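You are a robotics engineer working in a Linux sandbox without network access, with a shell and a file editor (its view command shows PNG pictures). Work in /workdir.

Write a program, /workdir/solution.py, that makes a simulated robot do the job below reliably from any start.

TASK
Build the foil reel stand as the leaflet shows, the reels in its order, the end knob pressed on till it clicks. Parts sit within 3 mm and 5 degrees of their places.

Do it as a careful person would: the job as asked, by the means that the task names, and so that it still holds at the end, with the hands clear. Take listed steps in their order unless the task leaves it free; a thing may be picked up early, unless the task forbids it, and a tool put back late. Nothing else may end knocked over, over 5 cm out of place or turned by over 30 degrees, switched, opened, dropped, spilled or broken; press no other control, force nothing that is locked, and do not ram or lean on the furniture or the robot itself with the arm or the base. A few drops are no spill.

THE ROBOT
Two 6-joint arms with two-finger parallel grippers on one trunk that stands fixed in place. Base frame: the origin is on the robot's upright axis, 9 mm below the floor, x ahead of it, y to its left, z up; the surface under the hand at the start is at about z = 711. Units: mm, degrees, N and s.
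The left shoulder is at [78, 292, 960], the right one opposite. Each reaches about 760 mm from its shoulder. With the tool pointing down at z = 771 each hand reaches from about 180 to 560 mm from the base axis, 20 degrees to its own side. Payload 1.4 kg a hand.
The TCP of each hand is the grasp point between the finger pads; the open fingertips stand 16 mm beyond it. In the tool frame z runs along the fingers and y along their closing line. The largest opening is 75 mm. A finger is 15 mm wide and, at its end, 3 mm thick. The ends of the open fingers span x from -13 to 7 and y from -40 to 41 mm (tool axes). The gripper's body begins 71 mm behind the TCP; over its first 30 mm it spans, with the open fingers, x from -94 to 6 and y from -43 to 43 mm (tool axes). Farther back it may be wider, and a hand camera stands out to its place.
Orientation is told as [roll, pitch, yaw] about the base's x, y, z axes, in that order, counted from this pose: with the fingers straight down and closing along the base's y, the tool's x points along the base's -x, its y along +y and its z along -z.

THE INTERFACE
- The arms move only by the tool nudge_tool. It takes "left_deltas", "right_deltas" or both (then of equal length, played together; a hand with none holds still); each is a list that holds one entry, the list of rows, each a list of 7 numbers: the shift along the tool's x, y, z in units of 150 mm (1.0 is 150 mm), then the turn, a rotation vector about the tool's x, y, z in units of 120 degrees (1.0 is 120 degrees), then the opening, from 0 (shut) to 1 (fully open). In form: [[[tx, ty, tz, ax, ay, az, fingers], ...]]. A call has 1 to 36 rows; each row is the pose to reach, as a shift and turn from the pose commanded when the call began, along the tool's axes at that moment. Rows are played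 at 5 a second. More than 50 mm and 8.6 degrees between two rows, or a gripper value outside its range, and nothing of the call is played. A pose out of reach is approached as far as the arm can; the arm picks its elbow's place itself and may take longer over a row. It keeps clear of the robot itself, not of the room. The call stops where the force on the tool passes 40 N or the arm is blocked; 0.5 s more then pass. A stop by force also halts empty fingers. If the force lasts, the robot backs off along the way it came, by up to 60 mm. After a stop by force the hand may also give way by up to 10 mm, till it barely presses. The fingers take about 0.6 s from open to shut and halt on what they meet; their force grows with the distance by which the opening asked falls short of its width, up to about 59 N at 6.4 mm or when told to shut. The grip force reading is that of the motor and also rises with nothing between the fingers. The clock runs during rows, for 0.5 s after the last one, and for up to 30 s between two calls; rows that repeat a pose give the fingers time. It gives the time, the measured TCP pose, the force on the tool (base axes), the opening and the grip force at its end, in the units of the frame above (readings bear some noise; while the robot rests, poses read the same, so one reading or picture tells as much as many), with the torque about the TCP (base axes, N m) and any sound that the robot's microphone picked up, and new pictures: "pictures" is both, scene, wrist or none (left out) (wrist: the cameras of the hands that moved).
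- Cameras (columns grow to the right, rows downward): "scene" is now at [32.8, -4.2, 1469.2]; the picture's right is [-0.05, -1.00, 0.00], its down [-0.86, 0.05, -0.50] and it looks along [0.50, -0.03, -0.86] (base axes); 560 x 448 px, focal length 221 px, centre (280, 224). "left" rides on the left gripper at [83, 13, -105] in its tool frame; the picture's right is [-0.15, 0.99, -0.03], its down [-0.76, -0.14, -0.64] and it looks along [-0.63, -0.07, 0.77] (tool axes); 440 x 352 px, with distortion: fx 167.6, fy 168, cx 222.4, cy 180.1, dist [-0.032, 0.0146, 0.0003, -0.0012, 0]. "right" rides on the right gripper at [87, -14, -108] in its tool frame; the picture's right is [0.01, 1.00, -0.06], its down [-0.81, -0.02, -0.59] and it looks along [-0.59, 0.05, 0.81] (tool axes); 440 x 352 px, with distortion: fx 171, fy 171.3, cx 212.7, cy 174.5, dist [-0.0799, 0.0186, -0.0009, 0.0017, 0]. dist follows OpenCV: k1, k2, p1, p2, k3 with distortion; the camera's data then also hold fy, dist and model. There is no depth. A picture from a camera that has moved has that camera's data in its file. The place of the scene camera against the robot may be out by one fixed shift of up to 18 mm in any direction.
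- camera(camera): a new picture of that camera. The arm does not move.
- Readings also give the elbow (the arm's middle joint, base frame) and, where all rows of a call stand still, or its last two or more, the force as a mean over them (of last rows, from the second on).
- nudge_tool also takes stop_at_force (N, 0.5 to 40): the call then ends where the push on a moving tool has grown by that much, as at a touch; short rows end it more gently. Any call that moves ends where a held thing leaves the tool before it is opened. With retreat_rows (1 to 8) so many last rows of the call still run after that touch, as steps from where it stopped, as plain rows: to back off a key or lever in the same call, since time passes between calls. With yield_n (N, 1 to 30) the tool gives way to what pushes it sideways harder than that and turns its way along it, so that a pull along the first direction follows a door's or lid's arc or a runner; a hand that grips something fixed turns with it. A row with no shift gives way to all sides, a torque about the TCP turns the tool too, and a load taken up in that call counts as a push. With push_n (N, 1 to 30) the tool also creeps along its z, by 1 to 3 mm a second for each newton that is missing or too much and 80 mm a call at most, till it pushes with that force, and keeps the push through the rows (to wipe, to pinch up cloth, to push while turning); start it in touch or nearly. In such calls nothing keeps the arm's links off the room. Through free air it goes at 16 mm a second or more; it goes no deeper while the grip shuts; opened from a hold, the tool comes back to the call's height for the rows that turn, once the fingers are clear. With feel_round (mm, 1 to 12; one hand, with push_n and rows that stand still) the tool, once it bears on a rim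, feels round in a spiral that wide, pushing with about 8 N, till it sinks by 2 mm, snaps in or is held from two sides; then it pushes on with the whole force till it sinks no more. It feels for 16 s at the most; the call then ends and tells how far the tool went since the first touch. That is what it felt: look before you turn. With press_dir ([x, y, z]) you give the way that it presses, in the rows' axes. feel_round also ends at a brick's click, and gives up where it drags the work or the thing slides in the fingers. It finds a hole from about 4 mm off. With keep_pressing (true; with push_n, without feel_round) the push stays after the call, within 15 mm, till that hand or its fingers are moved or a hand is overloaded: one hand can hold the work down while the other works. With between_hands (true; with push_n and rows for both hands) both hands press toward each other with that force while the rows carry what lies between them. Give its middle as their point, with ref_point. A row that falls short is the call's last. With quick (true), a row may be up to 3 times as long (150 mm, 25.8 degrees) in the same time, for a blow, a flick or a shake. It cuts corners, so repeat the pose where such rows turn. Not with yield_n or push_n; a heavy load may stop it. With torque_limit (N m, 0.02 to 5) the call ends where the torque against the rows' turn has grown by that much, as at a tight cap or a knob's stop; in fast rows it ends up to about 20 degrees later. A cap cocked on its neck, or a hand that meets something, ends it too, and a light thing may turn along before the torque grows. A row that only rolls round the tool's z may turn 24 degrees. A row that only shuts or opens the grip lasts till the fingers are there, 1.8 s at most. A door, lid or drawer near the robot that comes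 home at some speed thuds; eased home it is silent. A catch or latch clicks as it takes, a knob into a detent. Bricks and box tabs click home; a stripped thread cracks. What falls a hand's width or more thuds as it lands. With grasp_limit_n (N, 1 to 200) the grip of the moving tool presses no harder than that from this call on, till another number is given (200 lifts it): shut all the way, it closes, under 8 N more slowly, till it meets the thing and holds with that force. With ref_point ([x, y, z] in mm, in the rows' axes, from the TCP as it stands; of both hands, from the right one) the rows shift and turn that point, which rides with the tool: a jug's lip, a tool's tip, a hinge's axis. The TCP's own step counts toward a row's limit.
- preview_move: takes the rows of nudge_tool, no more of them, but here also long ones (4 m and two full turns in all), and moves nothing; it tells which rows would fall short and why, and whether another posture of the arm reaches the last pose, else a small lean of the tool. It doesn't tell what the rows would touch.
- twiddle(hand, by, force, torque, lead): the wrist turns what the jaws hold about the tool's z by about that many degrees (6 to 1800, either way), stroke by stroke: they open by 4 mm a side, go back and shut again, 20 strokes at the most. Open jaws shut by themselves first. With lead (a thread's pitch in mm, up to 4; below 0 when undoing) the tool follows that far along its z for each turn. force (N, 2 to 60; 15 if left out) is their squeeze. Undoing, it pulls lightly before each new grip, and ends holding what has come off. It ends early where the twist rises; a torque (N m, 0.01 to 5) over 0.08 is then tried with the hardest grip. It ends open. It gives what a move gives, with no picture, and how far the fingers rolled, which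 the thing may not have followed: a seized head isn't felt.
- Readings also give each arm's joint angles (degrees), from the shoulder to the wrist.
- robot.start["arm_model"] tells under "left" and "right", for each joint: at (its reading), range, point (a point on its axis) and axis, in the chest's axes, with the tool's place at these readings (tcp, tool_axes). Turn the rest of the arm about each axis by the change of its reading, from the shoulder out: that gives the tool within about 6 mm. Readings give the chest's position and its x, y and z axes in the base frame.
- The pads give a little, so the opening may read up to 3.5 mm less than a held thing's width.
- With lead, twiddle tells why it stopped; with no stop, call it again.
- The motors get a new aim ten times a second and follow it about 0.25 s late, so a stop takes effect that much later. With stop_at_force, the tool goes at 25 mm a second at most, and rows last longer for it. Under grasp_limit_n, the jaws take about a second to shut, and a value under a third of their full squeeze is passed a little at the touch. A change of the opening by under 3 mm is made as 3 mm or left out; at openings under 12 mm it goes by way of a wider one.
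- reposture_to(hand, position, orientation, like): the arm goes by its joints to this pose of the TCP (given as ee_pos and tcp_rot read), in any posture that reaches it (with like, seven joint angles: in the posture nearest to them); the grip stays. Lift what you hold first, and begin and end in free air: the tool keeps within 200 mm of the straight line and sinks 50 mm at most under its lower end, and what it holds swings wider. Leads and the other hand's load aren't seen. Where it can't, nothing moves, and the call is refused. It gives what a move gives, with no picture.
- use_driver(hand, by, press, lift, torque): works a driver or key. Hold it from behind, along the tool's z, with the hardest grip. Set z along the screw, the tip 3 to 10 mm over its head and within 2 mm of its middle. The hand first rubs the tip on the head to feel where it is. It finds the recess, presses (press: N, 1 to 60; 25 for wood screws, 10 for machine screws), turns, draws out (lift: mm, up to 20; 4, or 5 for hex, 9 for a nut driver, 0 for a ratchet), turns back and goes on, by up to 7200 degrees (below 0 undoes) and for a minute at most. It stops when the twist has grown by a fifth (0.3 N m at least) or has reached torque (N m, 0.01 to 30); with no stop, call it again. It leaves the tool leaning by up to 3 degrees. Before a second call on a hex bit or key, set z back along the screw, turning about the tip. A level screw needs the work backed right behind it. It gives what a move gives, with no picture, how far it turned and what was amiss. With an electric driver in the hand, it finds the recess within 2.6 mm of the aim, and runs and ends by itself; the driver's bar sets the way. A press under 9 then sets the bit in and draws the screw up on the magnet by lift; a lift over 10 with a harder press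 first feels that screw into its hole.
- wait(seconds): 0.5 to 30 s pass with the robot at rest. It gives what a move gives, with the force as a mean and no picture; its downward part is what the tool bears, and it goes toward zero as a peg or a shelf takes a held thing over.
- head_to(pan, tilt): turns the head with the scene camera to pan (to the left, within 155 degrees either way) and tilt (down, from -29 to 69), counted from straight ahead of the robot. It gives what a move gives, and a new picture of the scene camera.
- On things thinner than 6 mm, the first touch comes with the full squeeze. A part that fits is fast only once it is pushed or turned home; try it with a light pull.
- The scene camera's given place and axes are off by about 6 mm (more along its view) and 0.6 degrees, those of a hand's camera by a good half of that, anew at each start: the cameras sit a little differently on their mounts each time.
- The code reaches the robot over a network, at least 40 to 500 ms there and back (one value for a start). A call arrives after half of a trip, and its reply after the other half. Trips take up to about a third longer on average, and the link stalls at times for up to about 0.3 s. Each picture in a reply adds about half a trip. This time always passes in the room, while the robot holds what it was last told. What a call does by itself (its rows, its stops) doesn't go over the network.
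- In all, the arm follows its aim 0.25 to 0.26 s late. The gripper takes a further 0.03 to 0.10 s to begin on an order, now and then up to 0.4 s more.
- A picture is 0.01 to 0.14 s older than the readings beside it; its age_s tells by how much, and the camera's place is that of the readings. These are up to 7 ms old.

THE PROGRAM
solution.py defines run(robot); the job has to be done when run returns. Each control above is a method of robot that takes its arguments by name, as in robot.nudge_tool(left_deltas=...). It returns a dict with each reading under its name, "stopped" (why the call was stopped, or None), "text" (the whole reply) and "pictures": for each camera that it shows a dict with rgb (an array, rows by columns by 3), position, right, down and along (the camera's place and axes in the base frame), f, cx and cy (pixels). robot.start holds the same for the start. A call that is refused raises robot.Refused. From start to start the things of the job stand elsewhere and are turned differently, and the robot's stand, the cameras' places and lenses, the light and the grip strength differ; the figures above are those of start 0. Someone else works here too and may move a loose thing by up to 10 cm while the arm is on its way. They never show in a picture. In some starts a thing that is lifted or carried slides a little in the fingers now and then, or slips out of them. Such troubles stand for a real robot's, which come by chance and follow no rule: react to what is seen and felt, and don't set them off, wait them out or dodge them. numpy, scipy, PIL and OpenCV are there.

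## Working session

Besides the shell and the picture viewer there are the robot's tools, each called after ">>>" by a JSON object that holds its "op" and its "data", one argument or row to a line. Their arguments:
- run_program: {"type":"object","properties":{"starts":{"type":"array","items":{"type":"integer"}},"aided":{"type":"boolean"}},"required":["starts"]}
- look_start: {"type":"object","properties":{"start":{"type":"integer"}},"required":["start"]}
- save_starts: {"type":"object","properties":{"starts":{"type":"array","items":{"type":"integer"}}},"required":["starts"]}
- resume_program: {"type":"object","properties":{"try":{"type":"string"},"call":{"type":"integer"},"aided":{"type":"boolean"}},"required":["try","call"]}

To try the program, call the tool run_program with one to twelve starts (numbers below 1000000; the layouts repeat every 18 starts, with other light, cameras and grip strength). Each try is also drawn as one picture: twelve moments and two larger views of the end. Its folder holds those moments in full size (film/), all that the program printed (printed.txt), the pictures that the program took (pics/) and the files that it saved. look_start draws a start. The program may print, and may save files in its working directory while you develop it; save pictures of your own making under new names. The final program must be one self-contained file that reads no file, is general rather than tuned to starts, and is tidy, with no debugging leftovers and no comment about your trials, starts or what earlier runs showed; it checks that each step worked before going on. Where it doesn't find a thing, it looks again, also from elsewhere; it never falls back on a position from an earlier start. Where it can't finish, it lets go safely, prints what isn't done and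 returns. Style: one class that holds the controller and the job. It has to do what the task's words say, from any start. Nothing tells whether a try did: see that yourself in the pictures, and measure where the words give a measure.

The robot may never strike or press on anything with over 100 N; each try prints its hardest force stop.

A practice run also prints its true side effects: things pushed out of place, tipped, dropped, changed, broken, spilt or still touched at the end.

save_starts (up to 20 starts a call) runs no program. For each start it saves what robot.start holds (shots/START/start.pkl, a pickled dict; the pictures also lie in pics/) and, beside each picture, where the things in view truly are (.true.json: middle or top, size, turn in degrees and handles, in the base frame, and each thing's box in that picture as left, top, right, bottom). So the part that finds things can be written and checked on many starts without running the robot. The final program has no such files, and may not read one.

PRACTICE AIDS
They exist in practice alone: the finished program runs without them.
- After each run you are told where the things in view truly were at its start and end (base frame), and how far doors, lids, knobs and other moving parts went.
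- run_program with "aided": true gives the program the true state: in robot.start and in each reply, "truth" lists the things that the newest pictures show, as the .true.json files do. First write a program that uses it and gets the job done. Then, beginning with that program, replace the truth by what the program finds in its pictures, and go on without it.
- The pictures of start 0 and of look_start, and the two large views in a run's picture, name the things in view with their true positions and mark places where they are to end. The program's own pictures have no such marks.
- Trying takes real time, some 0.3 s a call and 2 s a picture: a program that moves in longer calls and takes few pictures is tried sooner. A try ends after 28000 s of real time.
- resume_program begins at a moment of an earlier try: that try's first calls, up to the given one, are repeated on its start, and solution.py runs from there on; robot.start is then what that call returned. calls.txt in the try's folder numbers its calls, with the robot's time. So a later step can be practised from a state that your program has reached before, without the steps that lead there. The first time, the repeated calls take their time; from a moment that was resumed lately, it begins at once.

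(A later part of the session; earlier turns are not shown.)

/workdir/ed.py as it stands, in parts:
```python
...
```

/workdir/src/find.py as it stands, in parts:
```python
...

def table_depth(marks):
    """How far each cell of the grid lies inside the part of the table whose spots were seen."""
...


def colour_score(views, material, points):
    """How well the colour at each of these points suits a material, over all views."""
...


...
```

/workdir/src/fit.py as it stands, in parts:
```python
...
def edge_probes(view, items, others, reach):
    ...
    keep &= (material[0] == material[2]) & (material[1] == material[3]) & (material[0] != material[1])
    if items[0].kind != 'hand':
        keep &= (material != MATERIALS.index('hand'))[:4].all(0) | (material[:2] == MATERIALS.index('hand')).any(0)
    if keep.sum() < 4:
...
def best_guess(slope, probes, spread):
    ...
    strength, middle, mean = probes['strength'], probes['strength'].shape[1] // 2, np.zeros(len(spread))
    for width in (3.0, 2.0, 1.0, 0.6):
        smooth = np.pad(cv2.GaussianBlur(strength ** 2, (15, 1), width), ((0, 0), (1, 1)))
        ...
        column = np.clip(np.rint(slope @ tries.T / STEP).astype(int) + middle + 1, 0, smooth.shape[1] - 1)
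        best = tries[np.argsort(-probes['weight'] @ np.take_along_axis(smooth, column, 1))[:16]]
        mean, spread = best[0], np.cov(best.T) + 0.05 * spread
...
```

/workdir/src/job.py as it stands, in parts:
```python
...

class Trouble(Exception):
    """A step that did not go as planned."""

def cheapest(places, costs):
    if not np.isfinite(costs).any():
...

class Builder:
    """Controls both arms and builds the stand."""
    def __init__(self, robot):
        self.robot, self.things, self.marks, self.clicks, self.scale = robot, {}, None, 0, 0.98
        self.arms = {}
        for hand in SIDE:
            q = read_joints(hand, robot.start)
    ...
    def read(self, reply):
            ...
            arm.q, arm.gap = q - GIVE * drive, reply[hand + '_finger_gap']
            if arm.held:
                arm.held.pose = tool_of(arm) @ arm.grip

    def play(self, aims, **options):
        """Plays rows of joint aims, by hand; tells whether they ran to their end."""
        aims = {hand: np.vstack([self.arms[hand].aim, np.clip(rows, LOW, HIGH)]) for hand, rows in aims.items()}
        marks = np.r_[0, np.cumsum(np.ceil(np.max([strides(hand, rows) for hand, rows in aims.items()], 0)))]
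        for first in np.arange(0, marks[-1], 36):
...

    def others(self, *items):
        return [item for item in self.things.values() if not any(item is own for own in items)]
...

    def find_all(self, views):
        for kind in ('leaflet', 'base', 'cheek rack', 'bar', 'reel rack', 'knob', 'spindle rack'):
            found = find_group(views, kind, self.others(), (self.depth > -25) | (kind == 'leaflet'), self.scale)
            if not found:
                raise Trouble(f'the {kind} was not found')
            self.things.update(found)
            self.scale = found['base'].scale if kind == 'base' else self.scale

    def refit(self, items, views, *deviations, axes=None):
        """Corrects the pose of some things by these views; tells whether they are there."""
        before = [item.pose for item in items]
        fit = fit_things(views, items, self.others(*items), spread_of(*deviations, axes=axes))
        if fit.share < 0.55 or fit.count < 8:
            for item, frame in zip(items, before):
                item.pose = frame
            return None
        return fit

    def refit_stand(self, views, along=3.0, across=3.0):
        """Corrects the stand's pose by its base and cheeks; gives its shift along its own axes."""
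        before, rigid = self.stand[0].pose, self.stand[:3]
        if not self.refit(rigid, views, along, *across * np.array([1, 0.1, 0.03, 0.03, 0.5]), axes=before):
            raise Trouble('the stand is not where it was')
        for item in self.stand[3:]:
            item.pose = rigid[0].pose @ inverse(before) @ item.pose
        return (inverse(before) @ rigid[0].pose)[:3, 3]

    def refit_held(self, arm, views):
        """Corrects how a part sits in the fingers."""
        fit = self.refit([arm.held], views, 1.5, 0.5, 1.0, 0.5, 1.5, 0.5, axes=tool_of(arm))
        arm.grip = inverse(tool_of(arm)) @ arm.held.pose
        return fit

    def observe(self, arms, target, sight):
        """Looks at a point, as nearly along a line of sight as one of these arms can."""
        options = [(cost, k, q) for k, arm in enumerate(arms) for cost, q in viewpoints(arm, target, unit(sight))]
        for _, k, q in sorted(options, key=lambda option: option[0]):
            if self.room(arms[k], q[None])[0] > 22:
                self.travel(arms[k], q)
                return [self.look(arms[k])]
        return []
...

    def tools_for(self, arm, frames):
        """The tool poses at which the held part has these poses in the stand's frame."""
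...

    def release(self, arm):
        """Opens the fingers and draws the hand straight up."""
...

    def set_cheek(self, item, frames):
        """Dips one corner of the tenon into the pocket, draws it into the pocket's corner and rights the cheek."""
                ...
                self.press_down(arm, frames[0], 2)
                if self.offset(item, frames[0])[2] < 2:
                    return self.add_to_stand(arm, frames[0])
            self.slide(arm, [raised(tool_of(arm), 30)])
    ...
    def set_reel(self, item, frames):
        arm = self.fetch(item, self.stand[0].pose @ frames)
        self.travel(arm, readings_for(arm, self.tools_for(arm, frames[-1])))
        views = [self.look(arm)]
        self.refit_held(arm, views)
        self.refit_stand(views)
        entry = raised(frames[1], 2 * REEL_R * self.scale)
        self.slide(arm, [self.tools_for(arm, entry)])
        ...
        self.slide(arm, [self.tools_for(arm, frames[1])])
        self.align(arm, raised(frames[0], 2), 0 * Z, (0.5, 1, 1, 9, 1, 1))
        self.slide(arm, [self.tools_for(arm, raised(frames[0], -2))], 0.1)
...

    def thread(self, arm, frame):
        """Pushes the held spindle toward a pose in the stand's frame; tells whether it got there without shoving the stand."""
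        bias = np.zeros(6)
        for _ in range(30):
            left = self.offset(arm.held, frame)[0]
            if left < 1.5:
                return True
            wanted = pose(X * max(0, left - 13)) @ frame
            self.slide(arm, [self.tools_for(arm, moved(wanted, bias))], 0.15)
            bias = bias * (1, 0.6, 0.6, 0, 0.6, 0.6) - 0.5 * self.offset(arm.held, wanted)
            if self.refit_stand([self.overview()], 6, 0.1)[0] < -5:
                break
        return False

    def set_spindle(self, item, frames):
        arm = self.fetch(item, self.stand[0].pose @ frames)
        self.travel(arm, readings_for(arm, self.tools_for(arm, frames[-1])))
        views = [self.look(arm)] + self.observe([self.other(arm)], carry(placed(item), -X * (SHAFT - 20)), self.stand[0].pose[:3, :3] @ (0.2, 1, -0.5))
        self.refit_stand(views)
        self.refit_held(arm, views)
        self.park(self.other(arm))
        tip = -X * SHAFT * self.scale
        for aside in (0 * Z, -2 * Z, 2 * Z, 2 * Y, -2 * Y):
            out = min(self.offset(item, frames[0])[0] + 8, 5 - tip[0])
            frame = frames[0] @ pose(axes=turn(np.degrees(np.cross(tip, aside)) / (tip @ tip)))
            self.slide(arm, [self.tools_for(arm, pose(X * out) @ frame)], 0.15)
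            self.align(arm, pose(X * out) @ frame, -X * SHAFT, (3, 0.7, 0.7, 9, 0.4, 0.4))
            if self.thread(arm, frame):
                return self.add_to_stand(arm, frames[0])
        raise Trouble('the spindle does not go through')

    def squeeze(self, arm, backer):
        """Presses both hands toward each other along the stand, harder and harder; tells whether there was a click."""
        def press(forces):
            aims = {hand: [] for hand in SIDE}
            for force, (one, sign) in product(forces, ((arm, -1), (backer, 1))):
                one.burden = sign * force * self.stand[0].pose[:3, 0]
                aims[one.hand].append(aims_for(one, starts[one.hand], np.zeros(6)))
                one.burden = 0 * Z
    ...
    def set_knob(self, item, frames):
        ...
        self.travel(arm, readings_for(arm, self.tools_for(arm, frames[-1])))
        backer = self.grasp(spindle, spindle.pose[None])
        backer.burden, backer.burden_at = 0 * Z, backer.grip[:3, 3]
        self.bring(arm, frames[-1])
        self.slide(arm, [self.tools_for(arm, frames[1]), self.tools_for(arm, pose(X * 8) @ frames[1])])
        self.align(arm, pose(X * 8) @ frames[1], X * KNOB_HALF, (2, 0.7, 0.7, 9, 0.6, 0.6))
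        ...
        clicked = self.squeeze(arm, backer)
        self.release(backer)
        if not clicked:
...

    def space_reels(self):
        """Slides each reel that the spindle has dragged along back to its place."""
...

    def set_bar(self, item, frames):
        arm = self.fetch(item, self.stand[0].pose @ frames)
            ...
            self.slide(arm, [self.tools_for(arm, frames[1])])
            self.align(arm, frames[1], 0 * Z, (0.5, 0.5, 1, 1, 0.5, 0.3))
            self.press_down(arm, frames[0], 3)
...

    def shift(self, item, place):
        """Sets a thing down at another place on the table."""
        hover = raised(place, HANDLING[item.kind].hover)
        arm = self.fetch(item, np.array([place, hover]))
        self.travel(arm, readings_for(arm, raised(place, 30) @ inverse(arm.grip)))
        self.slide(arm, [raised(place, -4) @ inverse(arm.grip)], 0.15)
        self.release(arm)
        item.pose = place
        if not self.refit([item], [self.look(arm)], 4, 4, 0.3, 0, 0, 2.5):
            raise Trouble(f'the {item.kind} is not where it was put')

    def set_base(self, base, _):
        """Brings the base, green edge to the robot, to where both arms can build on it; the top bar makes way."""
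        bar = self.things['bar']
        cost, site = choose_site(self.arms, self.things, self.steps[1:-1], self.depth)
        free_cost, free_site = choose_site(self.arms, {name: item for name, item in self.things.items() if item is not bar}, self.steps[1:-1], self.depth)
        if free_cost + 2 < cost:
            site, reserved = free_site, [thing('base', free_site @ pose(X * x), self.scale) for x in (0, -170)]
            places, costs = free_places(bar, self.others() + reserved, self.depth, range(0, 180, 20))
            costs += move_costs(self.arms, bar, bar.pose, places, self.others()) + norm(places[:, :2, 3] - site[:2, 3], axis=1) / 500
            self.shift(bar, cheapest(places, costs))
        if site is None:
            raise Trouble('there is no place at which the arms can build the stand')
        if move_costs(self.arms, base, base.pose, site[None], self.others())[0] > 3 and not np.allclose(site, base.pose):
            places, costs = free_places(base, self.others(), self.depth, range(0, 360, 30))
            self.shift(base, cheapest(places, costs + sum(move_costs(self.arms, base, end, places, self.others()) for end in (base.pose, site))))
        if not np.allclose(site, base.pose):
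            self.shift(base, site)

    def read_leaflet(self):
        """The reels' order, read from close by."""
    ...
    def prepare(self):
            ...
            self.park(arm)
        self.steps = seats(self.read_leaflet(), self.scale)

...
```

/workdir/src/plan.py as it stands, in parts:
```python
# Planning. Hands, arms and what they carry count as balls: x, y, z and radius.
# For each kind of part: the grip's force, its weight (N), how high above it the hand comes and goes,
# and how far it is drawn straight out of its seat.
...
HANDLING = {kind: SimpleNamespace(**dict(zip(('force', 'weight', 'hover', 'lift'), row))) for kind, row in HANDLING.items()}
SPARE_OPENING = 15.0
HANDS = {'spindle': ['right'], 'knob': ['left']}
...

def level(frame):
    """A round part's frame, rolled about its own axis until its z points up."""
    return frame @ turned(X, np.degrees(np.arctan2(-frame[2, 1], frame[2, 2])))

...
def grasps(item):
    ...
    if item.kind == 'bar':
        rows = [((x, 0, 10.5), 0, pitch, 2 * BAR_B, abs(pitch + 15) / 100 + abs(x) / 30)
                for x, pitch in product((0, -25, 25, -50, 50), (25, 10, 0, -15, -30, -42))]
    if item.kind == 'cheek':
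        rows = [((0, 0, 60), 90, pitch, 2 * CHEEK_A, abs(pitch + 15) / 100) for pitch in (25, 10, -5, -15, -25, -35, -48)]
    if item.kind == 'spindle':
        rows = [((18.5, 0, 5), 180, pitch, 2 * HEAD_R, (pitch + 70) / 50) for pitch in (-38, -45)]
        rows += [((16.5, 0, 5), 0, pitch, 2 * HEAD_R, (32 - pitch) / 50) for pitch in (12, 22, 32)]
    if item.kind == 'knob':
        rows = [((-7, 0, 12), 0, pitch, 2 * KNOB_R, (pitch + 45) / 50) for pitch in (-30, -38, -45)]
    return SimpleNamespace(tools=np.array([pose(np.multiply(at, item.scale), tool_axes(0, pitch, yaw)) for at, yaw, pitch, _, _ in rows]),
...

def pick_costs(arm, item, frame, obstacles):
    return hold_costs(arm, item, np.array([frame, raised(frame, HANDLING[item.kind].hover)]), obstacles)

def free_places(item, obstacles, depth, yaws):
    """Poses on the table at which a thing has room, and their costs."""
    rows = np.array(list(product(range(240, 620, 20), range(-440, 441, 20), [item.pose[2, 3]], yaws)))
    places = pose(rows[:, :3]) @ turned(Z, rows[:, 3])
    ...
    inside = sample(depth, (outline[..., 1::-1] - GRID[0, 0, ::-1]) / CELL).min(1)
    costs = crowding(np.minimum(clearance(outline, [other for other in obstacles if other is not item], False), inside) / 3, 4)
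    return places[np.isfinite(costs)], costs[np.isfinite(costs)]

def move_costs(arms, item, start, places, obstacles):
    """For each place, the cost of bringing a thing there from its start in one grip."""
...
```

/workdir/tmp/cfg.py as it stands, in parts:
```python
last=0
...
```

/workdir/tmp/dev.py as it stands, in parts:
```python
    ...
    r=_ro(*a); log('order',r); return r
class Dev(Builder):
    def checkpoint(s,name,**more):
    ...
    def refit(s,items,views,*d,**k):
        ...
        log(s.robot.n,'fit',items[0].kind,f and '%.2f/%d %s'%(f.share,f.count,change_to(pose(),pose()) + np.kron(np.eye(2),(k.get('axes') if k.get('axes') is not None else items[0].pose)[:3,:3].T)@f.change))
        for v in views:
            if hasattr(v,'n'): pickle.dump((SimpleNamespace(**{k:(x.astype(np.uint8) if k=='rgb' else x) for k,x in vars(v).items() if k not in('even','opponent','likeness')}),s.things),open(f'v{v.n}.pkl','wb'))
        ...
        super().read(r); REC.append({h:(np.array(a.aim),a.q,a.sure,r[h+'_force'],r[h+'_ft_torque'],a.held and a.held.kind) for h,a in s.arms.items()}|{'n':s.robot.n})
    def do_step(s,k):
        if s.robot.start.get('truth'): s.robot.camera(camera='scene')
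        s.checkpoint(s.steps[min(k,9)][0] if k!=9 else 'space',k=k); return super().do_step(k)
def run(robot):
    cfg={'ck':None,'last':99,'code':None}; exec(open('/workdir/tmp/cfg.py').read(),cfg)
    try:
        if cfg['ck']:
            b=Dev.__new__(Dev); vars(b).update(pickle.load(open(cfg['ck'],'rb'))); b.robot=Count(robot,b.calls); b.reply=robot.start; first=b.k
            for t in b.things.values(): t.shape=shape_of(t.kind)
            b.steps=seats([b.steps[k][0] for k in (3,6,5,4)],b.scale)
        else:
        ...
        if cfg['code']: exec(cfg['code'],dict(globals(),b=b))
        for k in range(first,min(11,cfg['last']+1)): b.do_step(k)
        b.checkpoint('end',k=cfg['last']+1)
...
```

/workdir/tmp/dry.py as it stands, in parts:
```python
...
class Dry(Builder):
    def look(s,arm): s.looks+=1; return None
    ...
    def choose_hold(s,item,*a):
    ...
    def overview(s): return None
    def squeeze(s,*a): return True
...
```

```bash
cd /workdir && cat > tmp/e1.py <<'EOF'
from ed import *
# ---- fit
sub('fit',("    for width in (3.0, 2.0, 1.0, 0.6):","    tie = inverse(spread) / 2\n    for width in (3.0, 2.0, 1.0, 0.6):"),
("np.argsort(-probes['weight'] @ np.take_along_axis(smooth, column, 1))","np.argsort((tries @ tie * tries).sum(1) - probes['weight'] @ np.take_along_axis(smooth, column, 1))"),
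("    if items[0].kind != 'hand':\n        keep &=","    keep &="))
# ---- find
swap('find',"def table_depth","def colour_score",'''def table_depth(marks, items=()):
    """How far each cell of the grid lies inside the part of the table that these spots and things mark out."""
    inner = marks[[len(near) > 3 for near in cKDTree(marks).query_ball_point(marks, 36)]]
    feet = [carry(placed(item), item.shape[0].corners) for item in items]
    sides = ConvexHull(np.vstack([inner] + [corners[corners[:, 2] < 12, :2] for corners in feet])).equations
    return -(GRID @ sides[:, :2].T + sides[:, 2]).max(2)


''')
# ---- plan
swap('plan',"# For each kind of part","SPARE_OPENING =",'''# For each kind of part: the grip's force, its weight (N), how high above it and how far along it the hand comes and goes,
# and how far it is drawn straight out of its seat.
HANDLING = {'base': (200, 2.8, 55, 0, 25), 'cheek': (200, 0.5, 68, 0, 35), 'spindle': (200, 1.2, 45, 12, 30), 'knob': (200, 0.1, 45, -12, 25),
            'bar': (200, 0.5, 45, 0, 35), **dict.fromkeys(REELS, (15, 0.6, 70, 0, 30))}
HANDLING = {kind: SimpleNamespace(**dict(zip(('force', 'weight', 'hover', 'aside', 'lift'), row))) for kind, row in HANDLING.items()}
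''')
sub('plan',("def level(frame):\n    \"\"\"A round part's frame, rolled about its own axis until its z points up.\"\"\"\n    return frame @ turned(X, np.degrees(np.arctan2(-frame[2, 1], frame[2, 2])))",
"def hovering(item, tool):\n    \"\"\"The pose from which the tool comes to a part, and to which it leaves.\"\"\"\n    return pose(Z * HANDLING[item.kind].hover + item.pose[:3, 0] * HANDLING[item.kind].aside) @ tool"),
("""        rows = [((x, 0, 10.5), 0, pitch, 2 * BAR_B, abs(pitch + 15) / 100 + abs(x) / 30)
                for x, pitch in product((0, -25, 25, -50, 50), (25, 10, 0, -15, -30, -42))]""",
"""        rows = [((x, 0, z), 0, pitch, 2 * BAR_B, abs(pitch + 15) / 100 + abs(x) / 30 + (z - 11.5) / 8)
                for x, z, pitch in product((0, -25, 25, -50, 50), (11.5, 15.5), (25, 10, 0, -15, -30, -42, -52))]"""),
("for pitch in (25, 10, -5, -15, -25, -35, -48)]\n","for pitch in (25, 10, -5, -15, -25, -35, -48)]\n        rows += [((pitch / 6, 0, 74), 0, pitch, 2 * CHEEK_B, 4 + (pitch + 40) / 20) for pitch in (-20, -30, -40)]\n"),
("(-7, 0, 12)","(-7, 0, 12.6)"))
swap('plan',"def pick_costs","def free_places",'''def approach(item, frame):
    """A part's poses that stand for the hand's way to it."""
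    return np.array([frame, raised(frame, HANDLING[item.kind].hover)])


def best_hold(arms, item, start, frames, obstacles):
    """The best way to take a part at its start and bring it to these frames: cost, arm, grasp, and the part's likeness at both ends."""
    turns, holds, options = likenesses(item.kind)[0], grasps(item), []
    for arm in arms:
        picks, places = hold_costs(arm, item, approach(item, start), obstacles), hold_costs(arm, item, frames, obstacles)
        costs = picks.min(0) + places.min(0)
        g = costs.argmin()
        options.append(SimpleNamespace(cost=costs[g], arm=arm, grasp=holds.tools[g], width=holds.widths[g],
                                       first=turns[picks[:, g].argmin()], last=turns[places[:, g].argmin()]))
    return min(options, key=lambda option: option.cost)


''')
swap('plan',"def move_costs",None,'''def move_costs(arms, item, frames, places, obstacles):
    """For each place, about what it costs to bring a thing between it and these frames in one grip."""
    holds, least = likenesses(item.kind)[0][:, None] @ grasps(item).tools, np.full(len(places), np.inf)
    for arm in arms:
        ends = hold_costs(arm, item, frames, obstacles).min(0)
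        for g in np.argsort(ends)[:min(16, np.isfinite(ends).sum())]:
            tools = places[:, None] @ holds[:, g]
            least = np.minimum(least, ends[g] + np.maximum(strain(arm, tools), strain(arm, raised(tools, 55))).min(1))
    return least


def staging_place(arms, item, frames, obstacles, depth):
    """The cost and the best place at which to set a thing down and take it anew on its way to these frames."""
    places, costs = free_places(item, obstacles, depth, range(0, 360, 30))
    rough = costs + sum(move_costs(arms, item, ends, places, obstacles) for ends in (approach(item, item.pose), frames))
    options = [(np.inf, None)]
    for k in np.argsort(rough)[:min(150, np.isfinite(rough).sum())]:
        legs = (item.pose, approach(item, places[k])), (places[k], frames)
        options.append((costs[k] + sum(best_hold(arms, item, *leg, obstacles).cost for leg in legs), places[k]))
        if np.isfinite([cost for cost, _ in options]).sum() > 10:
            break
    return min(options, key=lambda option: option[0])


def choose_site(arms, things, steps, depth):
    """The cost and the base's pose at which all these steps are easiest."""
    base = things['base']
    sites, totals = free_places(base, things.values(), depth, range(-130, -49, 10))
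    totals = np.r_[0, totals + 1 + np.minimum(move_costs(arms.values(), base, approach(base, base.pose), sites, things.values()), 3)]
    sites = np.concatenate([base.pose[None], sites])
    built, waiting, choices = [thing('base', pose(), base.scale)], [item for item in things.values() if item is not base], []
    for name, frames in steps:
        item = things.get(name) or thing(name, None, base.scale)
        waiting, turns, holds = [other for other in waiting if other is not item], likenesses(item.kind)[0], grasps(item)
        tools = frames[::2, None, None] @ turns[:, None] @ holds.tools
        own, options = hold_costs(None, item, frames, built), []
        for arm in [arms[hand] for hand in HANDS.get(item.kind, SIDE)]:
            picks = np.zeros(own.shape) if name == 'bar' else hold_costs(arm, item, approach(item, item.pose), waiting)
            for k, g in np.argwhere(np.isfinite(own + picks.min(0))):
                costs = np.full(len(sites), np.inf)
                costs[np.isfinite(totals)] = strain(arm, sites[np.isfinite(totals), None] @ tools[:, k, g]).max(1)
                pick = raised(pose(), 1000) if name == 'bar' else item.pose @ turns[picks[:, g].argmin()] @ holds.tools[g]
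                options.append((own[k, g] + picks[:, g].min() + costs, tools[:, k, g], pick, holds.widths[g]))
        costs = np.array([option[0] for option in options] or [np.full(len(sites), np.inf)])
        totals = totals + costs.min(0)
        choices.append((options, costs, list(built), waiting))
        built.append(thing(item.kind, frames[0], base.scale))
    best, site = np.inf, None
    for index in np.argsort(totals)[:300]:
        total = totals[index]
        for options, costs, built, waiting in choices:
            if total < best:
                _, tools, pick, width = options[costs[:, index].argmin()]
                total += crowding(min(clearance(carry_balls(sites[index] @ tools, grasp_balls(width)), waiting, False).min(),
                                      clearance(carry_balls(inverse(sites[index]) @ pick, grasp_balls(width)), built, False)) / 2, 3)
        if total < best:
            best, site = total, sites[index]
    return best, site
''')
sub('plan',("range(240, 620, 20)","range(240, 680, 20)"),("inside) / 3, 4)","inside) / 3, 2.5)"))
# ---- job
swap('job',"def cheapest","class Builder","")
swap('job',"    def find_all","    def observe",'''    def find_all(self, views):
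        for kind in ('leaflet', 'base', 'cheek rack', 'bar', 'reel rack', 'knob', 'spindle rack'):
            found = find_group(views, kind, self.others(), (self.depth > -25) | (kind == 'leaflet'), self.scale)
            if not found:
                raise Trouble(f'the {kind} was not found')
            self.things.update(found)
            self.scale = found['base'].scale if kind == 'base' else self.scale
            self.depth = table_depth(self.marks, self.others())

    def find_again(self, item):
        """Searches for a thing that is no longer where it was, from one more side each time."""
        group, views = self.stand if item is self.stand[0] else [item], [self.overview()]
        for sight in (X - 2 * Z, Y - Z, -Y - Z):
            views += self.observe(self.free_arms(), item.pose[:3, 3], sight)
            found = find_group(views, item.kind, self.others(*group), self.depth > -25, self.scale)
            if found:
                motion = found[item.kind].pose @ inverse(item.pose)
                for member in group:
                    member.pose = motion @ member.pose
                return
        raise Trouble(f'the {item.kind} was not found')

    def refit(self, items, views, *deviations, axes=None):
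        """Corrects the pose of some things, by more than these deviations only where that fits clearly better; tells whether they are there."""
        before = best = [item.pose for item in items]
        share, count = 0.47, 8
        for widening in (1, 4):
            if share < 0.9:
                set_poses(items, before)
                fit = fit_things(views, items, self.others(*items), widening ** 2 * spread_of(*deviations, axes=axes))
                if fit.share > share + 0.08 and fit.count > count:
                    best, share, count = [item.pose for item in items], fit.share, 0.8 * fit.count
        set_poses(items, best)
        return best is not before

    def missing(self, item):
        """Notes that a thing has to be searched for."""
        self.lost.append(item)
        return Trouble(f'the {item.kind} is not where it was')

    def refit_stand(self, views, along=2.0, across=2.0):
        """Corrects the stand's pose by its base and cheeks; gives its shift along its own axes."""
        before, rigid = self.stand[0].pose, self.stand[:3]
        if not self.refit(rigid, views, along, *across * np.array([1, 0.1, 0.03, 0.03, 0.5]), axes=before):
            raise self.missing(rigid[0])
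        for item in self.stand[3:]:
            item.pose = rigid[0].pose @ inverse(before) @ item.pose
        return (inverse(before) @ rigid[0].pose)[:3, 3]

    def refit_held(self, arm, views):
        """Corrects how a part sits in the fingers."""
        self.refit([arm.held], views, 1.5, 0.4, 2.0, 0.4, 1.5, 0.4, axes=tool_of(arm))
        arm.grip = inverse(tool_of(arm)) @ arm.held.pose

''')
sub('job',("class Trouble","def set_poses(items, frames):\n    for item, frame in zip(items, frames):\n        item.pose = frame\n\n\nclass Trouble"),
("self.arms = {}\n","self.arms, self.stand, self.lost = {}, [], []\n"),
("            if arm.held:\n                arm.held.pose = tool_of(arm) @ arm.grip\n","""            if arm.held:
                arm.held.pose = tool_of(arm) @ arm.grip
        for arm in self.arms.values():
            if arm.held and arm.gap < 6:
                item, arm.held, arm.burden = arm.held, None, 0 * Z
                raise self.missing(item)
"""),
("    def others(self","    def free_arms(self):\n        return [arm for arm in self.arms.values() if arm.opening]\n\n    def others(self"))
swap('job',"    def choose_hold","    def tools_for",'''    def pinch(self, item, hold):
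        """Closes the fingers on a part as planned; gives its pose in the tool's frame."""
        arm, handling = hold.arm, HANDLING[item.kind]
        if not np.isfinite(hold.cost):
            raise Trouble(f'no arm can take the {item.kind} to its place')
        if self.other(arm).opening:
            self.park(self.other(arm))
        arm.opening = min(75, hold.width + SPARE_OPENING)
        self.travel(arm, readings_for(arm, hovering(item, item.pose @ hold.first @ hold.grasp)))
        views = [self.look(arm)]
        if any(item is part for part in self.stand):
            self.refit_stand(views)
        elif not self.refit([item], views, 1.2, 1.2, 0.3, 0, 0, 1, axes=pose()):
            raise self.missing(item)
        tool = item.pose @ hold.first @ hold.grasp
        self.slide(arm, [moved(tool, 0.75 * change_to(tool, hovering(item, tool))), tool])
        self.settle(arm, tool, tolerance=(0.8, 0.8, 1.1, 1.2, 1.2, 1))
        self.fingers(arm, 0, handling.force)
        if abs(arm.gap + 1 - hold.width) > 4:
            raise Trouble(f'the fingers missed the {item.kind}')
        return pinched(inverse(tool_of(arm)) @ item.pose @ hold.first, inverse(hold.grasp)) @ inverse(hold.last)

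    def pinch_in_stand(self, item, arms):
        """Closes one of these hands on a part of the stand; gives that arm."""
        hold = best_hold(arms, item, item.pose, item.pose[None], self.others())
        hold.arm.grip = self.pinch(item, hold)
        hold.arm.burden_at = hold.arm.grip[:3, 3] * (item.kind != 'cheek')
        return hold.arm

    def fetch(self, item, frames):
        """Lifts a part, held so that it can be brought to these frames; gives the arm that holds it."""
        for arm in self.arms.values():
            if arm.held is item:
                return arm
        arms = [arm for arm in self.free_arms() if arm.hand in HANDS.get(item.kind, SIDE)]
        hold = best_hold(arms, item, item.pose, frames, self.others())
        if hold.cost > 4 and item.kind in ('base', 'bar'):
            cost, place = staging_place(arms, item, frames, self.others(), self.depth)
            if cost < hold.cost:
                self.shift(item, place)
                hold = best_hold(arms, item, item.pose, frames, self.others())
        arm, handling = hold.arm, HANDLING[item.kind]
        arm.grip, arm.held = self.pinch(item, hold), item
        arm.burden, arm.burden_at = -Z * handling.weight, carry(arm.grip, item.shape[0].middle * self.scale)
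        self.slide(arm, [raised(tool_of(arm), handling.lift)])
        return arm

''')
swap('job',"    def release","    def set_cheek",'''    def bear(self, arm, burden):
        """Stays in place while the force on the hand changes to this one."""
        start, aims = arm.q, []
        for arm.burden in np.linspace(arm.burden, burden, int(norm(burden - arm.burden) / 2) + 3)[1:]:
            aims.append(aims_for(arm, start, np.zeros(6)))
        self.play({arm.hand: aims})

    def release(self, arm, item):
        """Opens the fingers and draws the hand away from a part."""
        if norm(arm.burden) > 3:
            self.bear(arm, 0 * Z)
        arm.held, arm.burden = None, 0 * Z
        self.fingers(arm, min(75, arm.gap + SPARE_OPENING))
        self.slide(arm, [hovering(item, tool_of(arm))])

    # The job
    def press_down(self, arm, frame, force):
        """Lowers the held part to a pose in the stand's frame, pressing with about this force if it gets there."""
        self.slide(arm, [self.tools_for(arm, frame)], 0.15)
        weight, arm.burden = arm.burden, arm.burden + force * Z
        self.play({arm.hand: [aims_for(arm, arm.q, np.eye(6)[1])] * 2})
        arm.burden = weight

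    def add_to_stand(self, arm, frame):
        """Lets go of a part that is in its seat, and sees how it sits."""
        item = arm.held
        self.release(arm, item)
        item.pose = self.stand[0].pose @ frame
        views = [self.look(arm)]
        self.refit_stand(views)
        item.pose = self.stand[0].pose @ frame
        self.refit([item], views, 1, 0.5, 0.7, 0.5, 0.7, 0.7, axes=item.pose)
        self.stand.append(item)

    def bring(self, arm, frame):
        """Carries the held part to a pose in the stand's frame and takes a look at both."""
        self.travel(arm, readings_for(arm, self.tools_for(arm, frame)))
        views = [self.look(arm)]
        self.refit_held(arm, views)
        self.refit_stand(views)
        return views

''')
sub('job',("                if self.offset(item, frames[0])[2] < 2:\n                    return self.add","                if self.offset(item, frames[0])[2] < 6:\n                    return self.add"),
("""        self.travel(arm, readings_for(arm, self.tools_for(arm, frames[-1])))
        views = [self.look(arm)]
        self.refit_held(arm, views)
        self.refit_stand(views)
        entry""","        self.bring(arm, frames[-1])\n        entry"),
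("        self.align(arm, raised(frames[0], 2), 0 * Z, (0.5, 1, 1, 9, 1, 1))","        self.slide(arm, [self.tools_for(arm, raised(frames[0], 3))], 0.1)\n        self.align(arm, raised(frames[0], 2), 0 * Z, (0.6, 1.5, 2, 9, 1.5, 1.2), 6)"),
("""        backer = self.grasp(spindle, spindle.pose[None])
        backer.burden, backer.burden_at = 0 * Z, backer.grip[:3, 3]
""","        backer = self.pinch_in_stand(spindle, [self.other(arm)])\n"),("self.release(backer)","self.release(backer, spindle)"),
("            if self.offset(item, frames[0])[2] < 2:\n                return","            if self.offset(item, frames[0])[2] < 5:\n                return"),
("(0.5, 0.5, 1, 1, 0.5, 0.3)","(0.6, 0.6, 2, 1.2, 0.7, 0.4)"))
swap('job',"    def thread","    def squeeze",'''    def thread(self, arm, frame):
        """Pushes the held spindle toward a pose in the stand's frame, harder where it sticks; tells whether it got there."""
        weight, push, left, bias = arm.burden, 0, self.offset(arm.held, frame)[0], np.zeros(6)
        for _ in range(40):
            wanted = pose(X * max(-4, left - 13)) @ frame
            arm.burden = weight + push * self.stand[0].pose[:3, 0]
            self.slide(arm, [self.tools_for(arm, moved(wanted, bias))], 0.15)
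            bias = (0.6 * bias - 0.4 * self.offset(arm.held, wanted)) * (0, 1, 1, 0, 1, 1)
            before, left = left, self.offset(arm.held, frame)[0]
            push = push + 2 if before - left < 3 else max(0, push - 2 * (before - left > 11))
            if push > 8 or left < -3:
                break
        self.bear(arm, weight)
        return left < 5

    def set_spindle(self, item, frames):
        """One hand holds the stand down by its far cheek while the other threads the spindle."""
        arm, cheek = self.fetch(item, self.stand[0].pose @ frames), self.stand[2]
        self.travel(arm, readings_for(arm, self.tools_for(arm, frames[-1])))
        views = [self.look(arm)] + self.observe([self.other(arm)], carry(placed(item), -X * (SHAFT - 20)), self.stand[0].pose[:3, :3] @ (0.2, 1, -0.5))
        self.refit_stand(views)
        self.refit_held(arm, views)
        holder = self.pinch_in_stand(cheek, [self.other(arm)])
        self.bear(holder, 12 * Z)
        tip = -X * SHAFT * self.scale
        for aside in (0 * Z, -2 * Z, 2 * Z, 2 * Y, -2 * Y):
            self.refit_stand([self.look(holder)])
            out = min(self.offset(item, frames[0])[0] + 8, 5 - tip[0])
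            frame = frames[0] @ pose(axes=turn(np.degrees(np.cross(tip, aside)) / (tip @ tip)))
            self.slide(arm, [self.tools_for(arm, pose(X * out) @ frame)], 0.15)
            self.align(arm, pose(X * out) @ frame, -X * SHAFT, (3, 0.7, 0.7, 9, 0.4, 0.4), 10 if out > -tip[0] else 2)
            if self.thread(arm, frame):
                self.refit_stand([self.look(holder)])
                self.release(holder, cheek)
                return self.add_to_stand(arm, frames[0])
        raise Trouble('the spindle does not go through')

''')
swap('job',"    def space_reels","    def set_bar",'''    def gauge_reels(self):
        """The reels from left to right, and how far each lies from its place along the stand, as seen from above."""
        for aside in (0.3, 0, 0.6):
            views = self.observe(self.free_arms(), carry(self.stand[0].pose, Z * (TROUGH_Z + REEL_R)), self.stand[0].pose[:3, :3] @ (0, aside, -1))
            self.refit_stand(views)
            frames = self.stand[0].pose @ pose(self.scale * (np.outer(np.arange(4) - 1.5, 2 * REEL_HALF * X) + Z * (TROUGH_Z + 0.5)))
            shifts = [gauge_reel(views[0], frame, self.scale, self.stand[1:3]) for frame in frames]
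            if None not in shifts:
                reels = [self.things[name] for name in self.order]
                set_poses(reels, frames @ pose(np.outer(shifts, X)))
                return reels, shifts - (np.arange(4) - 1.5) * (REEL_PITCH - 2 * REEL_HALF) * self.scale
        raise Trouble("the reels can't be seen")

    def space_reels(self):
        """Slides the reels that were jostled or dragged along back to their places."""
        for allowed in (1.4, 1.6, 1.8, 2.0, 2.3, 2.6):
            reels, errors = self.gauge_reels()
            if np.abs(errors).max() < allowed:
                return
            for k in [k for k in (3, 2, 1, 0) if errors[k] < -1.1] + [k for k in range(4) if errors[k] > 1.1]:
                arm = self.pinch_in_stand(reels[k], self.free_arms())
                goal = pose(-errors[k] * self.stand[0].pose[:3, 0]) @ tool_of(arm)
                if abs(errors[k]) > 3:
                    self.slide(arm, [goal], 0.06)
                self.settle(arm, goal, arm.grip[:3, 3], (0.4, 1.3, 1.5, 3, 2, 2), self.stand[0].pose, 8)
                self.release(arm, reels[k])
        raise Trouble('the reels do not stay in their places')

''')
swap('job',"    def shift(self","    def read_leaflet",'''    def shift(self, item, place):
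        """Sets a thing down at another place on the table."""
        arm = self.fetch(item, approach(item, place))
        self.travel(arm, readings_for(arm, raised(place, 30) @ inverse(arm.grip)))
        self.slide(arm, [raised(place, -4) @ inverse(arm.grip)], 0.15)
        self.release(arm, item)
        item.pose = place
        if not self.refit([item], [self.look(arm)], 3, 3, 0.2, 0, 0, 2):
            raise self.missing(item)

    def set_base(self, base, _):
        """Brings the base, green edge to the robot, to where both arms can build on it; the top bar makes way."""
        bar = self.things['bar']
        cost, site = choose_site(self.arms, self.things, self.steps[1:], self.depth)
        free_cost, free_site = choose_site(self.arms, {name: item for name, item in self.things.items() if item is not bar}, self.steps[1:], self.depth)
        if free_cost + 2 < cost:
            reserved = [thing('base', free_site @ pose(X * x), self.scale) for x in (0, -170)]
            _, place = staging_place(self.free_arms(), bar, free_site @ self.steps[-1][1], self.others() + reserved, self.depth)
            if place is not None:
                self.shift(bar, place)
                site = free_site
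        if site is None:
            raise Trouble('there is no place at which the arms can build the stand')
        if not np.allclose(site, base.pose):
            self.shift(base, site)

''')
swap('job',"        self.steps = seats(",None,'''        self.order = self.read_leaflet()
        self.steps = seats(self.order, self.scale)

    def recover(self):
        """Frees the hands of all but a part that is being carried, and searches for what is lost."""
        for arm in self.arms.values():
            if not arm.held and not arm.opening:
                self.release(arm, self.stand[0])
        for arm in self.free_arms():
            self.park(arm)
        while self.lost:
            self.find_again(self.lost[-1])
            self.lost.pop()

    def persist(self, action, *arguments):
        """Does something, and after each trouble tries again from how things then stand."""
        for attempt in range(5):
            try:
                if attempt:
                    self.recover()
                return action(*arguments)
            except Trouble:
                if attempt == 4:
                    raise

    def do_step(self, k):
        name, frames = self.steps[k]
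        item = self.things[name]
        if name in ('spindle', 'bar'):
            self.persist(self.space_reels)
        self.persist(getattr(self, 'set_reel' if item.kind in REELS else 'set_' + item.kind), item, frames)

    def finish(self):
        for arm in self.arms.values():
            self.park(arm)
''')
sub('job',("            if self.room(arms[k], q[None])[0] > 22:\n","            if clearance(arm_balls(arms[k], q[None]), self.others())[0] > 22:\n                if self.other(arms[k]).opening:\n                    self.park(self.other(arms[k]))\n                if self.room(arms[k], q[None])[0] < 22:\n                    continue\n"))
# ---- dev
D='/workdir/tmp/dev.py'
swap(D,"    def refit(s","        for v in views:",'''    def refit(s,items,views,*d,**k):
        p0=items[0].pose; FITS.clear(); f=super().refit(items,views,*d,**k)
        log(s.robot.n,'fit',items[0].kind,*FITS,np.kron(np.eye(2),(k.get('axes') if k.get('axes') is not None else items[0].pose)[:3,:3].T)@change_to(p0,items[0].pose) if f else None)
''')
swap(D,"    def do_step(s","def run(",'''    def do_step(s,k):
        s.checkpoint(s.steps[k][0],k=k); return super().do_step(k)
    def recover(s):
        log(s.robot.n,'RECOVER',LAST[0]); s.checkpoint('recover',k=len(s.stand)-(len(s.stand)==1 and not any(a.held for a in s.arms.values()))); return super().recover()
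    def gauge_reels(s):
        r=super().gauge_reels(); log(s.robot.n,'gauge',r[1]); return r
    def find_again(s,item):
        p=item.pose; super().find_again(item); log(s.robot.n,'found',item.kind,change_to(p,item.pose))
''')
sub(D,("class Dev(","FITS=[]; LAST=[None]; _ft=fit_things\ndef fit_things(*a):\n    r=_ft(*a); FITS.append('%.2f/%d'%(r.share,r.count)); return r\nTrouble.__init__=lambda s,m: LAST.__setitem__(0,(m,[f.name for f in traceback.extract_stack()[-5:-1]]))\nclass Dev("),
("min(11,cfg","min(10,cfg"),("b.steps=seats([b.steps[k][0] for k in (3,6,5,4)],b.scale)","b.order=[b.steps[k][0] for k in (3,6,5,4)]; b.steps=seats(b.order,b.scale); b.lost=getattr(b,'lost',[])"))
D='/workdir/tmp/dry.py'
swap(D,"    def refit(s","    def overview",'''    def refit(s,items,views,*d,**k): return True
    def pinch(s,item,h):
        s.robot.w[h.arm.hand]=h.width; s.out.append('%s:%s%d'%(item.kind[:3],h.arm.hand[0],round(np.degrees(np.arcsin(h.grasp[2,0]))))+('e' if item.kind=='base' and h.width<30 or item.kind=='cheek' and h.width>30 else '')+('(%.0f)'%h.cost if h.cost>3 else '')); return super().pinch(item,h)
    def gauge_reels(s):
        s.observe(s.free_arms(), carry(s.stand[0].pose, Z * 80), s.stand[0].pose[:3, :3] @ (0, .3, -1)); s.g=getattr(s,'g',0)+1; return [s.things[n] for n in s.order],np.full(4,-2.*(s.g==2))
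''')
sub(D,("table_depth(B.marks)","table_depth(B.marks,b.things.values()); b.lost=[]"),("    try:\n","    b.order=[b.steps[k][0] for k in (3,6,5,4)]\n    try:\n"))
EOF
./py tmp/e1.py; cat > dry.sh <<'EOF'
cd /workdir; (./py tmp/dry.py 9 0 1 2 3 4 5 6 7 8 > tmp/o1 2>&1 &  ./py tmp/dry.py 9 9 10 11 12 13 14 15 16 17 > tmp/o2 2>&1; wait); cat tmp/o1 tmp/o2 | sed -E 's/ (cop|dar|red|sil):([lr])-?[0-9]+/ \2/g'
EOF
bash dry.sh
```

```text
0 480,-40,-109 bas:r-30 che:l-35 che:l-35 l l r l spi:r-38(4) che:l-40e(9) kno:l-38 spi:r-38 r r r l bar:r-42 | 164 calls 390s cpu 7
1 374,-297,-96 che:r-35 che:r-35 r r r r spi:r12 che:l25(inf) che:l25(inf) che:l25(inf) che:l25(inf) che:l25(inf) TROUBLE no arm can take the cheek to its place | 86 calls 244s cpu 9
2 480,20,-89 bas:r-30 bas:r-40e che:l-35 che:l-15 l r r l spi:r22 che:l-40e(4) kno:l-38 spi:r-38 r r l l bar:l-42 | 168 calls 394s cpu 12
3 460,140,-89 bas:l15 che:l-15 che:l-15 l l l l spi:r-38 che:l-40e(4) kno:l-38 spi:r-38 l l l l bar:l-42 | 159 calls 369s cpu 8
4 440,-120,-100 bas:r-15 che:l-48 che:l-35 l r r r spi:r32 che:l-40e(4) kno:l-38 spi:r22 r r r r bar:r-15 | 159 calls 370s cpu 8
5 540,-60,-100 bas:r-30 che:l-48(3) che:l-35 l r r l spi:r22 che:l25(inf) che:l25(inf) che:l25(inf) che:l25(inf) che:l25(inf) TROUBLE no arm can take the cheek to its place | 97 calls 268s cpu 6
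6 500,-80,-119 bas:r-30 che:l-35 che:l-35 l l r l spi:r-38(3) che:l25(inf) che:l25(inf) che:l25(inf) che:l25(inf) che:l25(inf) TROUBLE no arm can take the cheek to its place | 98 calls 263s cpu 5
7 480,140,-70 bas:l-30 bas:l0 che:l-25 che:l-15 l l l l spi:r12 che:l-40e(4) kno:l-38 spi:r22(4) l l l l bar:r-30 bar:l-42 | 174 calls 408s cpu 16
8 480,-80,-109 bar:r-15 bas:r-15 che:l-35 che:l-35 l r r l spi:r-38(8) che:l25(inf) che:l25(inf) che:l25(inf) che:l25(inf) che:l25(inf) TROUBLE no arm can take the cheek to its place | 106 calls 282s cpu 11
9 480,20,-89 bas:l-30 che:l-35 che:l-25 l r l l spi:r22 che:l-40e(4) kno:l-38 spi:r-38 r r l l bar:r-42 | 164 calls 389s cpu 10
10 540,60,-89 bas:r-40e bas:r-30 bas:r-25e(3) che:l-35 che:l-25 l l l l spi:r22(3) che:l-40e(5) kno:l-38 spi:r-38(3) r(4) l l l bar:r-15 bar:l-42 | 185 calls 440s cpu 21
11 460,140,-70 bas:l0 che:l-25 che:l-15 l l l l spi:r12 che:l-40e(4) kno:l-38 spi:r22 l l l l bar:l-42 | 158 calls 357s cpu 10
12 420,-280,-100 bas:r0 che:r-48 che:r-35 r r r r spi:r12 che:l25(inf) che:l25(inf) che:l25(inf) che:l25(inf) che:l25(inf) TROUBLE no arm can take the cheek to its place | 94 calls 261s cpu 7
13 520,-60,-100 bas:r-30 bas:r-40e che:l-48 che:l-35 l r r l spi:r22 che:l25(inf) che:l25(inf) che:l25(inf) che:l25(inf) che:l25(inf) TROUBLE no arm can take the cheek to its place | 105 calls 295s cpu 16
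14 440,-60,-100 bas:r-15 che:l-35 che:l-25 l r r l spi:r32 che:l-40e(4) kno:l-38 spi:r-38 r r r l bar:r-15 | 160 calls 376s cpu 7
15 480,-40,-100 bas:r-15 bas:r-15 che:l-35 che:l-35 l r r l spi:r32 che:l-40e(5) kno:l-38 spi:r-38 r r r l bar:r-30 | 170 calls 421s cpu 11
16 480,-100,-100 bas:r-15 che:l-48 che:l-35 l r r l spi:r32 che:l-40e(5) kno:l-45 spi:r-38 r r r l bar:r-15 | 161 calls 385s cpu 7
17 420,-40,-89 bas:r-15 che:l-35 che:l-15 l r r l spi:r22 che:l-40e(4) kno:l-38 spi:r22 r r r l bar:r-15 | 161 calls 381s cpu 7
```

```bash
cd /workdir && cat > tmp/e1.py <<'EOF'
from ed import *
sub('plan',("        rows += [((pitch / 6, 0, 74), 0, pitch, 2 * CHEEK_B, 4 + (pitch + 40) / 20) for pitch in (-20, -30, -40)]\n",""),
("def free_places",'''def bracing(arm, base, obstacles):
    """The cost and the tool's pose for shut fingertips that stand on the base's left end."""
    rows = np.array(list(product((-26, -42), (-20, 0, 20), (-10, -25, -35, -45), range(-30, 121, 30))))
    tools = base.pose @ np.array([pose(base.scale * np.array([-95, y, BASE_TOP]), tool_axes(*angles)) for y, *angles in rows]) @ pose((-6, 0, -16))
    room = clearance(carry_balls(tools, hand_balls(0)), [item for item in obstacles if item is not base])
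    costs = strain(arm, tools) + strain(arm, raised(tools, 55)) + crowding(room / 2, 2) + np.abs(rows[:, :3]) @ (0.02, 0.02, 0.01)
    return costs.min(), tools[costs.argmin()]


def free_places'''))
swap('job',"    def thread","    def squeeze",'''    def hold_down(self, arm):
        """Presses the base onto the table with shut fingertips."""
        base = self.stand[0]
        cost, tool = bracing(arm, base, self.others())
        if not np.isfinite(cost):
            raise Trouble("the base can't be held down")
        spot, arm.opening = inverse(base.pose) @ tool, 0
        self.travel(arm, readings_for(arm, hovering(base, tool)))
        self.refit_stand([self.look(arm)])
        self.slide(arm, [raised(base.pose @ spot, height) for height in (40, -2)], 0.2)
        arm.burden_at = np.array([6, 0, 16])
        self.bear(arm, 12 * Z)

    def thread(self, arm, frame):
        """Pushes the held spindle toward a pose in the stand's frame, harder where it sticks; tells whether it got there."""
        weight, push, left, bias = arm.burden, 0, self.offset(arm.held, frame)[0], np.zeros(6)
        braced = tool_of(self.other(arm))
        for _ in range(40):
            wanted = pose(X * max(-4, left - 13)) @ frame
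            arm.burden = weight + push * self.stand[0].pose[:3, 0]
            self.slide(arm, [self.tools_for(arm, moved(wanted, bias))], 0.15)
            bias = (0.6 * bias - 0.4 * self.offset(arm.held, wanted)) * (0, 1, 1, 0, 1, 1)
            before, left = left, self.offset(arm.held, frame)[0]
            push = push + 2 if before - left < 3 else max(0, push - 2 * (before - left > 11))
            if push > 8 or left < -2 or norm(change_to(braced, tool_of(self.other(arm)))[:2]) > 5:
                break
        self.bear(arm, weight)
        self.refit_stand([self.look(self.other(arm))])
        return self.offset(arm.held, frame)[0] < 6

    def set_spindle(self, item, frames):
        """One hand holds the stand down while the other threads the spindle."""
        arm = self.fetch(item, self.stand[0].pose @ frames)
        self.travel(arm, readings_for(arm, self.tools_for(arm, frames[-1])))
        views = [self.look(arm)] + self.observe([self.other(arm)], carry(placed(item), -X * (SHAFT - 20)), self.stand[0].pose[:3, :3] @ (0.2, 1, -0.5))
        self.refit_stand(views)
        self.refit_held(arm, views)
        self.hold_down(self.other(arm))
        tip = -X * SHAFT * self.scale
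        for aside in (0 * Z, -2 * Z, 2 * Z, 2 * Y, -2 * Y):
            out = min(self.offset(item, frames[0])[0] + 8, 5 - tip[0])
            frame = frames[0] @ pose(axes=turn(np.degrees(np.cross(tip, aside)) / (tip @ tip)))
            self.slide(arm, [self.tools_for(arm, pose(X * out) @ frame)], 0.15)
            self.align(arm, pose(X * out) @ frame, -X * SHAFT, (3, 0.7, 0.7, 9, 0.4, 0.4), 10 if out > -tip[0] else 2)
            if self.thread(arm, frame):
                self.release(self.other(arm), self.stand[0])
                return self.add_to_stand(arm, frames[0])
        raise Trouble('the spindle does not go through')

''')
sub('job',(" * (item.kind != 'cheek')",""))
sub('/workdir/tmp/dry.py',("    def overview(s): return None\n","    def overview(s): return None\n    def bear(s,a,b): b.any() and b[2]>0 and s.out.append('brace%.1f'%bracing(a,s.stand[0],s.others())[0])\n"),("b.robot.w={}","b.robot.w={'left':0}"))
sub('/workdir/tmp/dev.py',("    def gauge_reels","    def bear(s,arm,f):\n        t=tool_of(arm); f0=arm.burden; super().bear(arm,f); R=s.stand[0].pose[:3,:3]; log(s.robot.n,'bear',arm.hand,f0@R,f@R,change_to(t,tool_of(arm))[:3]@R)\n    def gauge_reels"))
EOF
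./py tmp/e1.py; bash dry.sh | sed 's/ che.* spi:r\(.*\) brace/ spi\1 brace/; s/kno:.*|/|/'
```

```text
0 480,-40,-109 bas:r-30 che:l-35 che:l-35 l l r l spi:r-38(4) ROOM1 ROOM3 ROOM3 ROOM3 ROOM3 TROUBLE the left arm has no clear way | 107 calls 276s cpu 9
1 374,-297,-96 spi12 ROOM5 brace1.9 | 143 calls 339s cpu 9
2 480,20,-89 bas:r-30 bas:r-40e spi22 ROOM-4 ROOM-2 brace1.9 | 169 calls 401s cpu 13
3 460,140,-89 bas:l15 che:l-15 che:l-15 l l l l spi:r-38 ROOM-4 ROOM-2 ROOM-2 ROOM-2 ROOM-2 TROUBLE the left arm has no clear way | 104 calls 257s cpu 9
4 440,-120,-100 bas:r-15 spi32 ROOM1 brace1.8 | 155 calls 364s cpu 7
5 540,-60,-100 bas:r-30 spi22 ROOM-3 ROOM-1 brace1.8 | 161 calls 398s cpu 7
6 500,-80,-119 bas:r-30 che:l-35 che:l-35 l l r l spi:r-38(3) ROOM-3 ROOM-1 ROOM-1 ROOM-1 ROOM-1 TROUBLE the left arm has no clear way | 106 calls 274s cpu 8
7 480,140,-70 bas:l-30 bas:l0 che:l-25 che:l-15 l l l l spi:r12 ROOM-3 ROOM-1 ROOM-1 ROOM-1 ROOM-1 TROUBLE the left arm has no clear way | 110 calls 269s cpu 12
8 480,-80,-109 bar:r-15 bas:r-15 che:l-35 che:l-35 l r r l spi:r-38(8) ROOM-4 ROOM-1 ROOM-1 ROOM-1 ROOM-1 TROUBLE the left arm has no clear way | 114 calls 294s cpu 14
9 480,20,-89 bas:l-30 che:l-35 che:l-25 l r l l spi:r22 ROOM-4 ROOM-2 ROOM-2 ROOM-2 ROOM-2 TROUBLE the left arm has no clear way | 105 calls 273s cpu 11
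10 540,60,-89 bas:r-40e bas:r-30 bas:r-25e(3) che:l-35 che:l-25 l l l l spi:r22(3) ROOM-6 ROOM-2 ROOM-2 ROOM-2 ROOM-2 TROUBLE the left arm has no clear way | 120 calls 297s cpu 16
11 460,140,-70 bas:l0 che:l-25 che:l-15 l l l l spi:r12 ROOM1 ROOM2 ROOM2 ROOM2 ROOM2 TROUBLE the left arm has no clear way | 103 calls 250s cpu 11
12 420,-280,-100 bas:r0 spi12 ROOM3 brace1.9 | 152 calls 356s cpu 7
13 520,-60,-100 bas:r-30 bas:r-40e spi22 ROOM1 brace1.8 | 164 calls 393s cpu 9
14 440,-60,-100 bas:r-15 che:l-35 che:l-25 l r r l spi:r32 ROOM-4 ROOM-2 ROOM-2 ROOM-2 ROOM-2 TROUBLE the left arm has no clear way | 105 calls 272s cpu 9
15 480,-40,-100 bas:r-15 bas:r-15 che:l-35 che:l-35 l r r l spi:r32 ROOM-3 ROOM-1 ROOM-1 ROOM-1 ROOM-1 TROUBLE the left arm has no clear way | 114 calls 305s cpu 13
16 480,-100,-100 bas:r-15 spi32 ROOM1 ROOM2 brace1.8 | 162 calls 393s cpu 8
17 420,-40,-89 bas:r-15 che:l-35 che:l-15 l r r l spi:r22 ROOM-3 ROOM-1 ROOM-1 ROOM-1 ROOM-1 TROUBLE the left arm has no clear way | 105 calls 268s cpu 9
```

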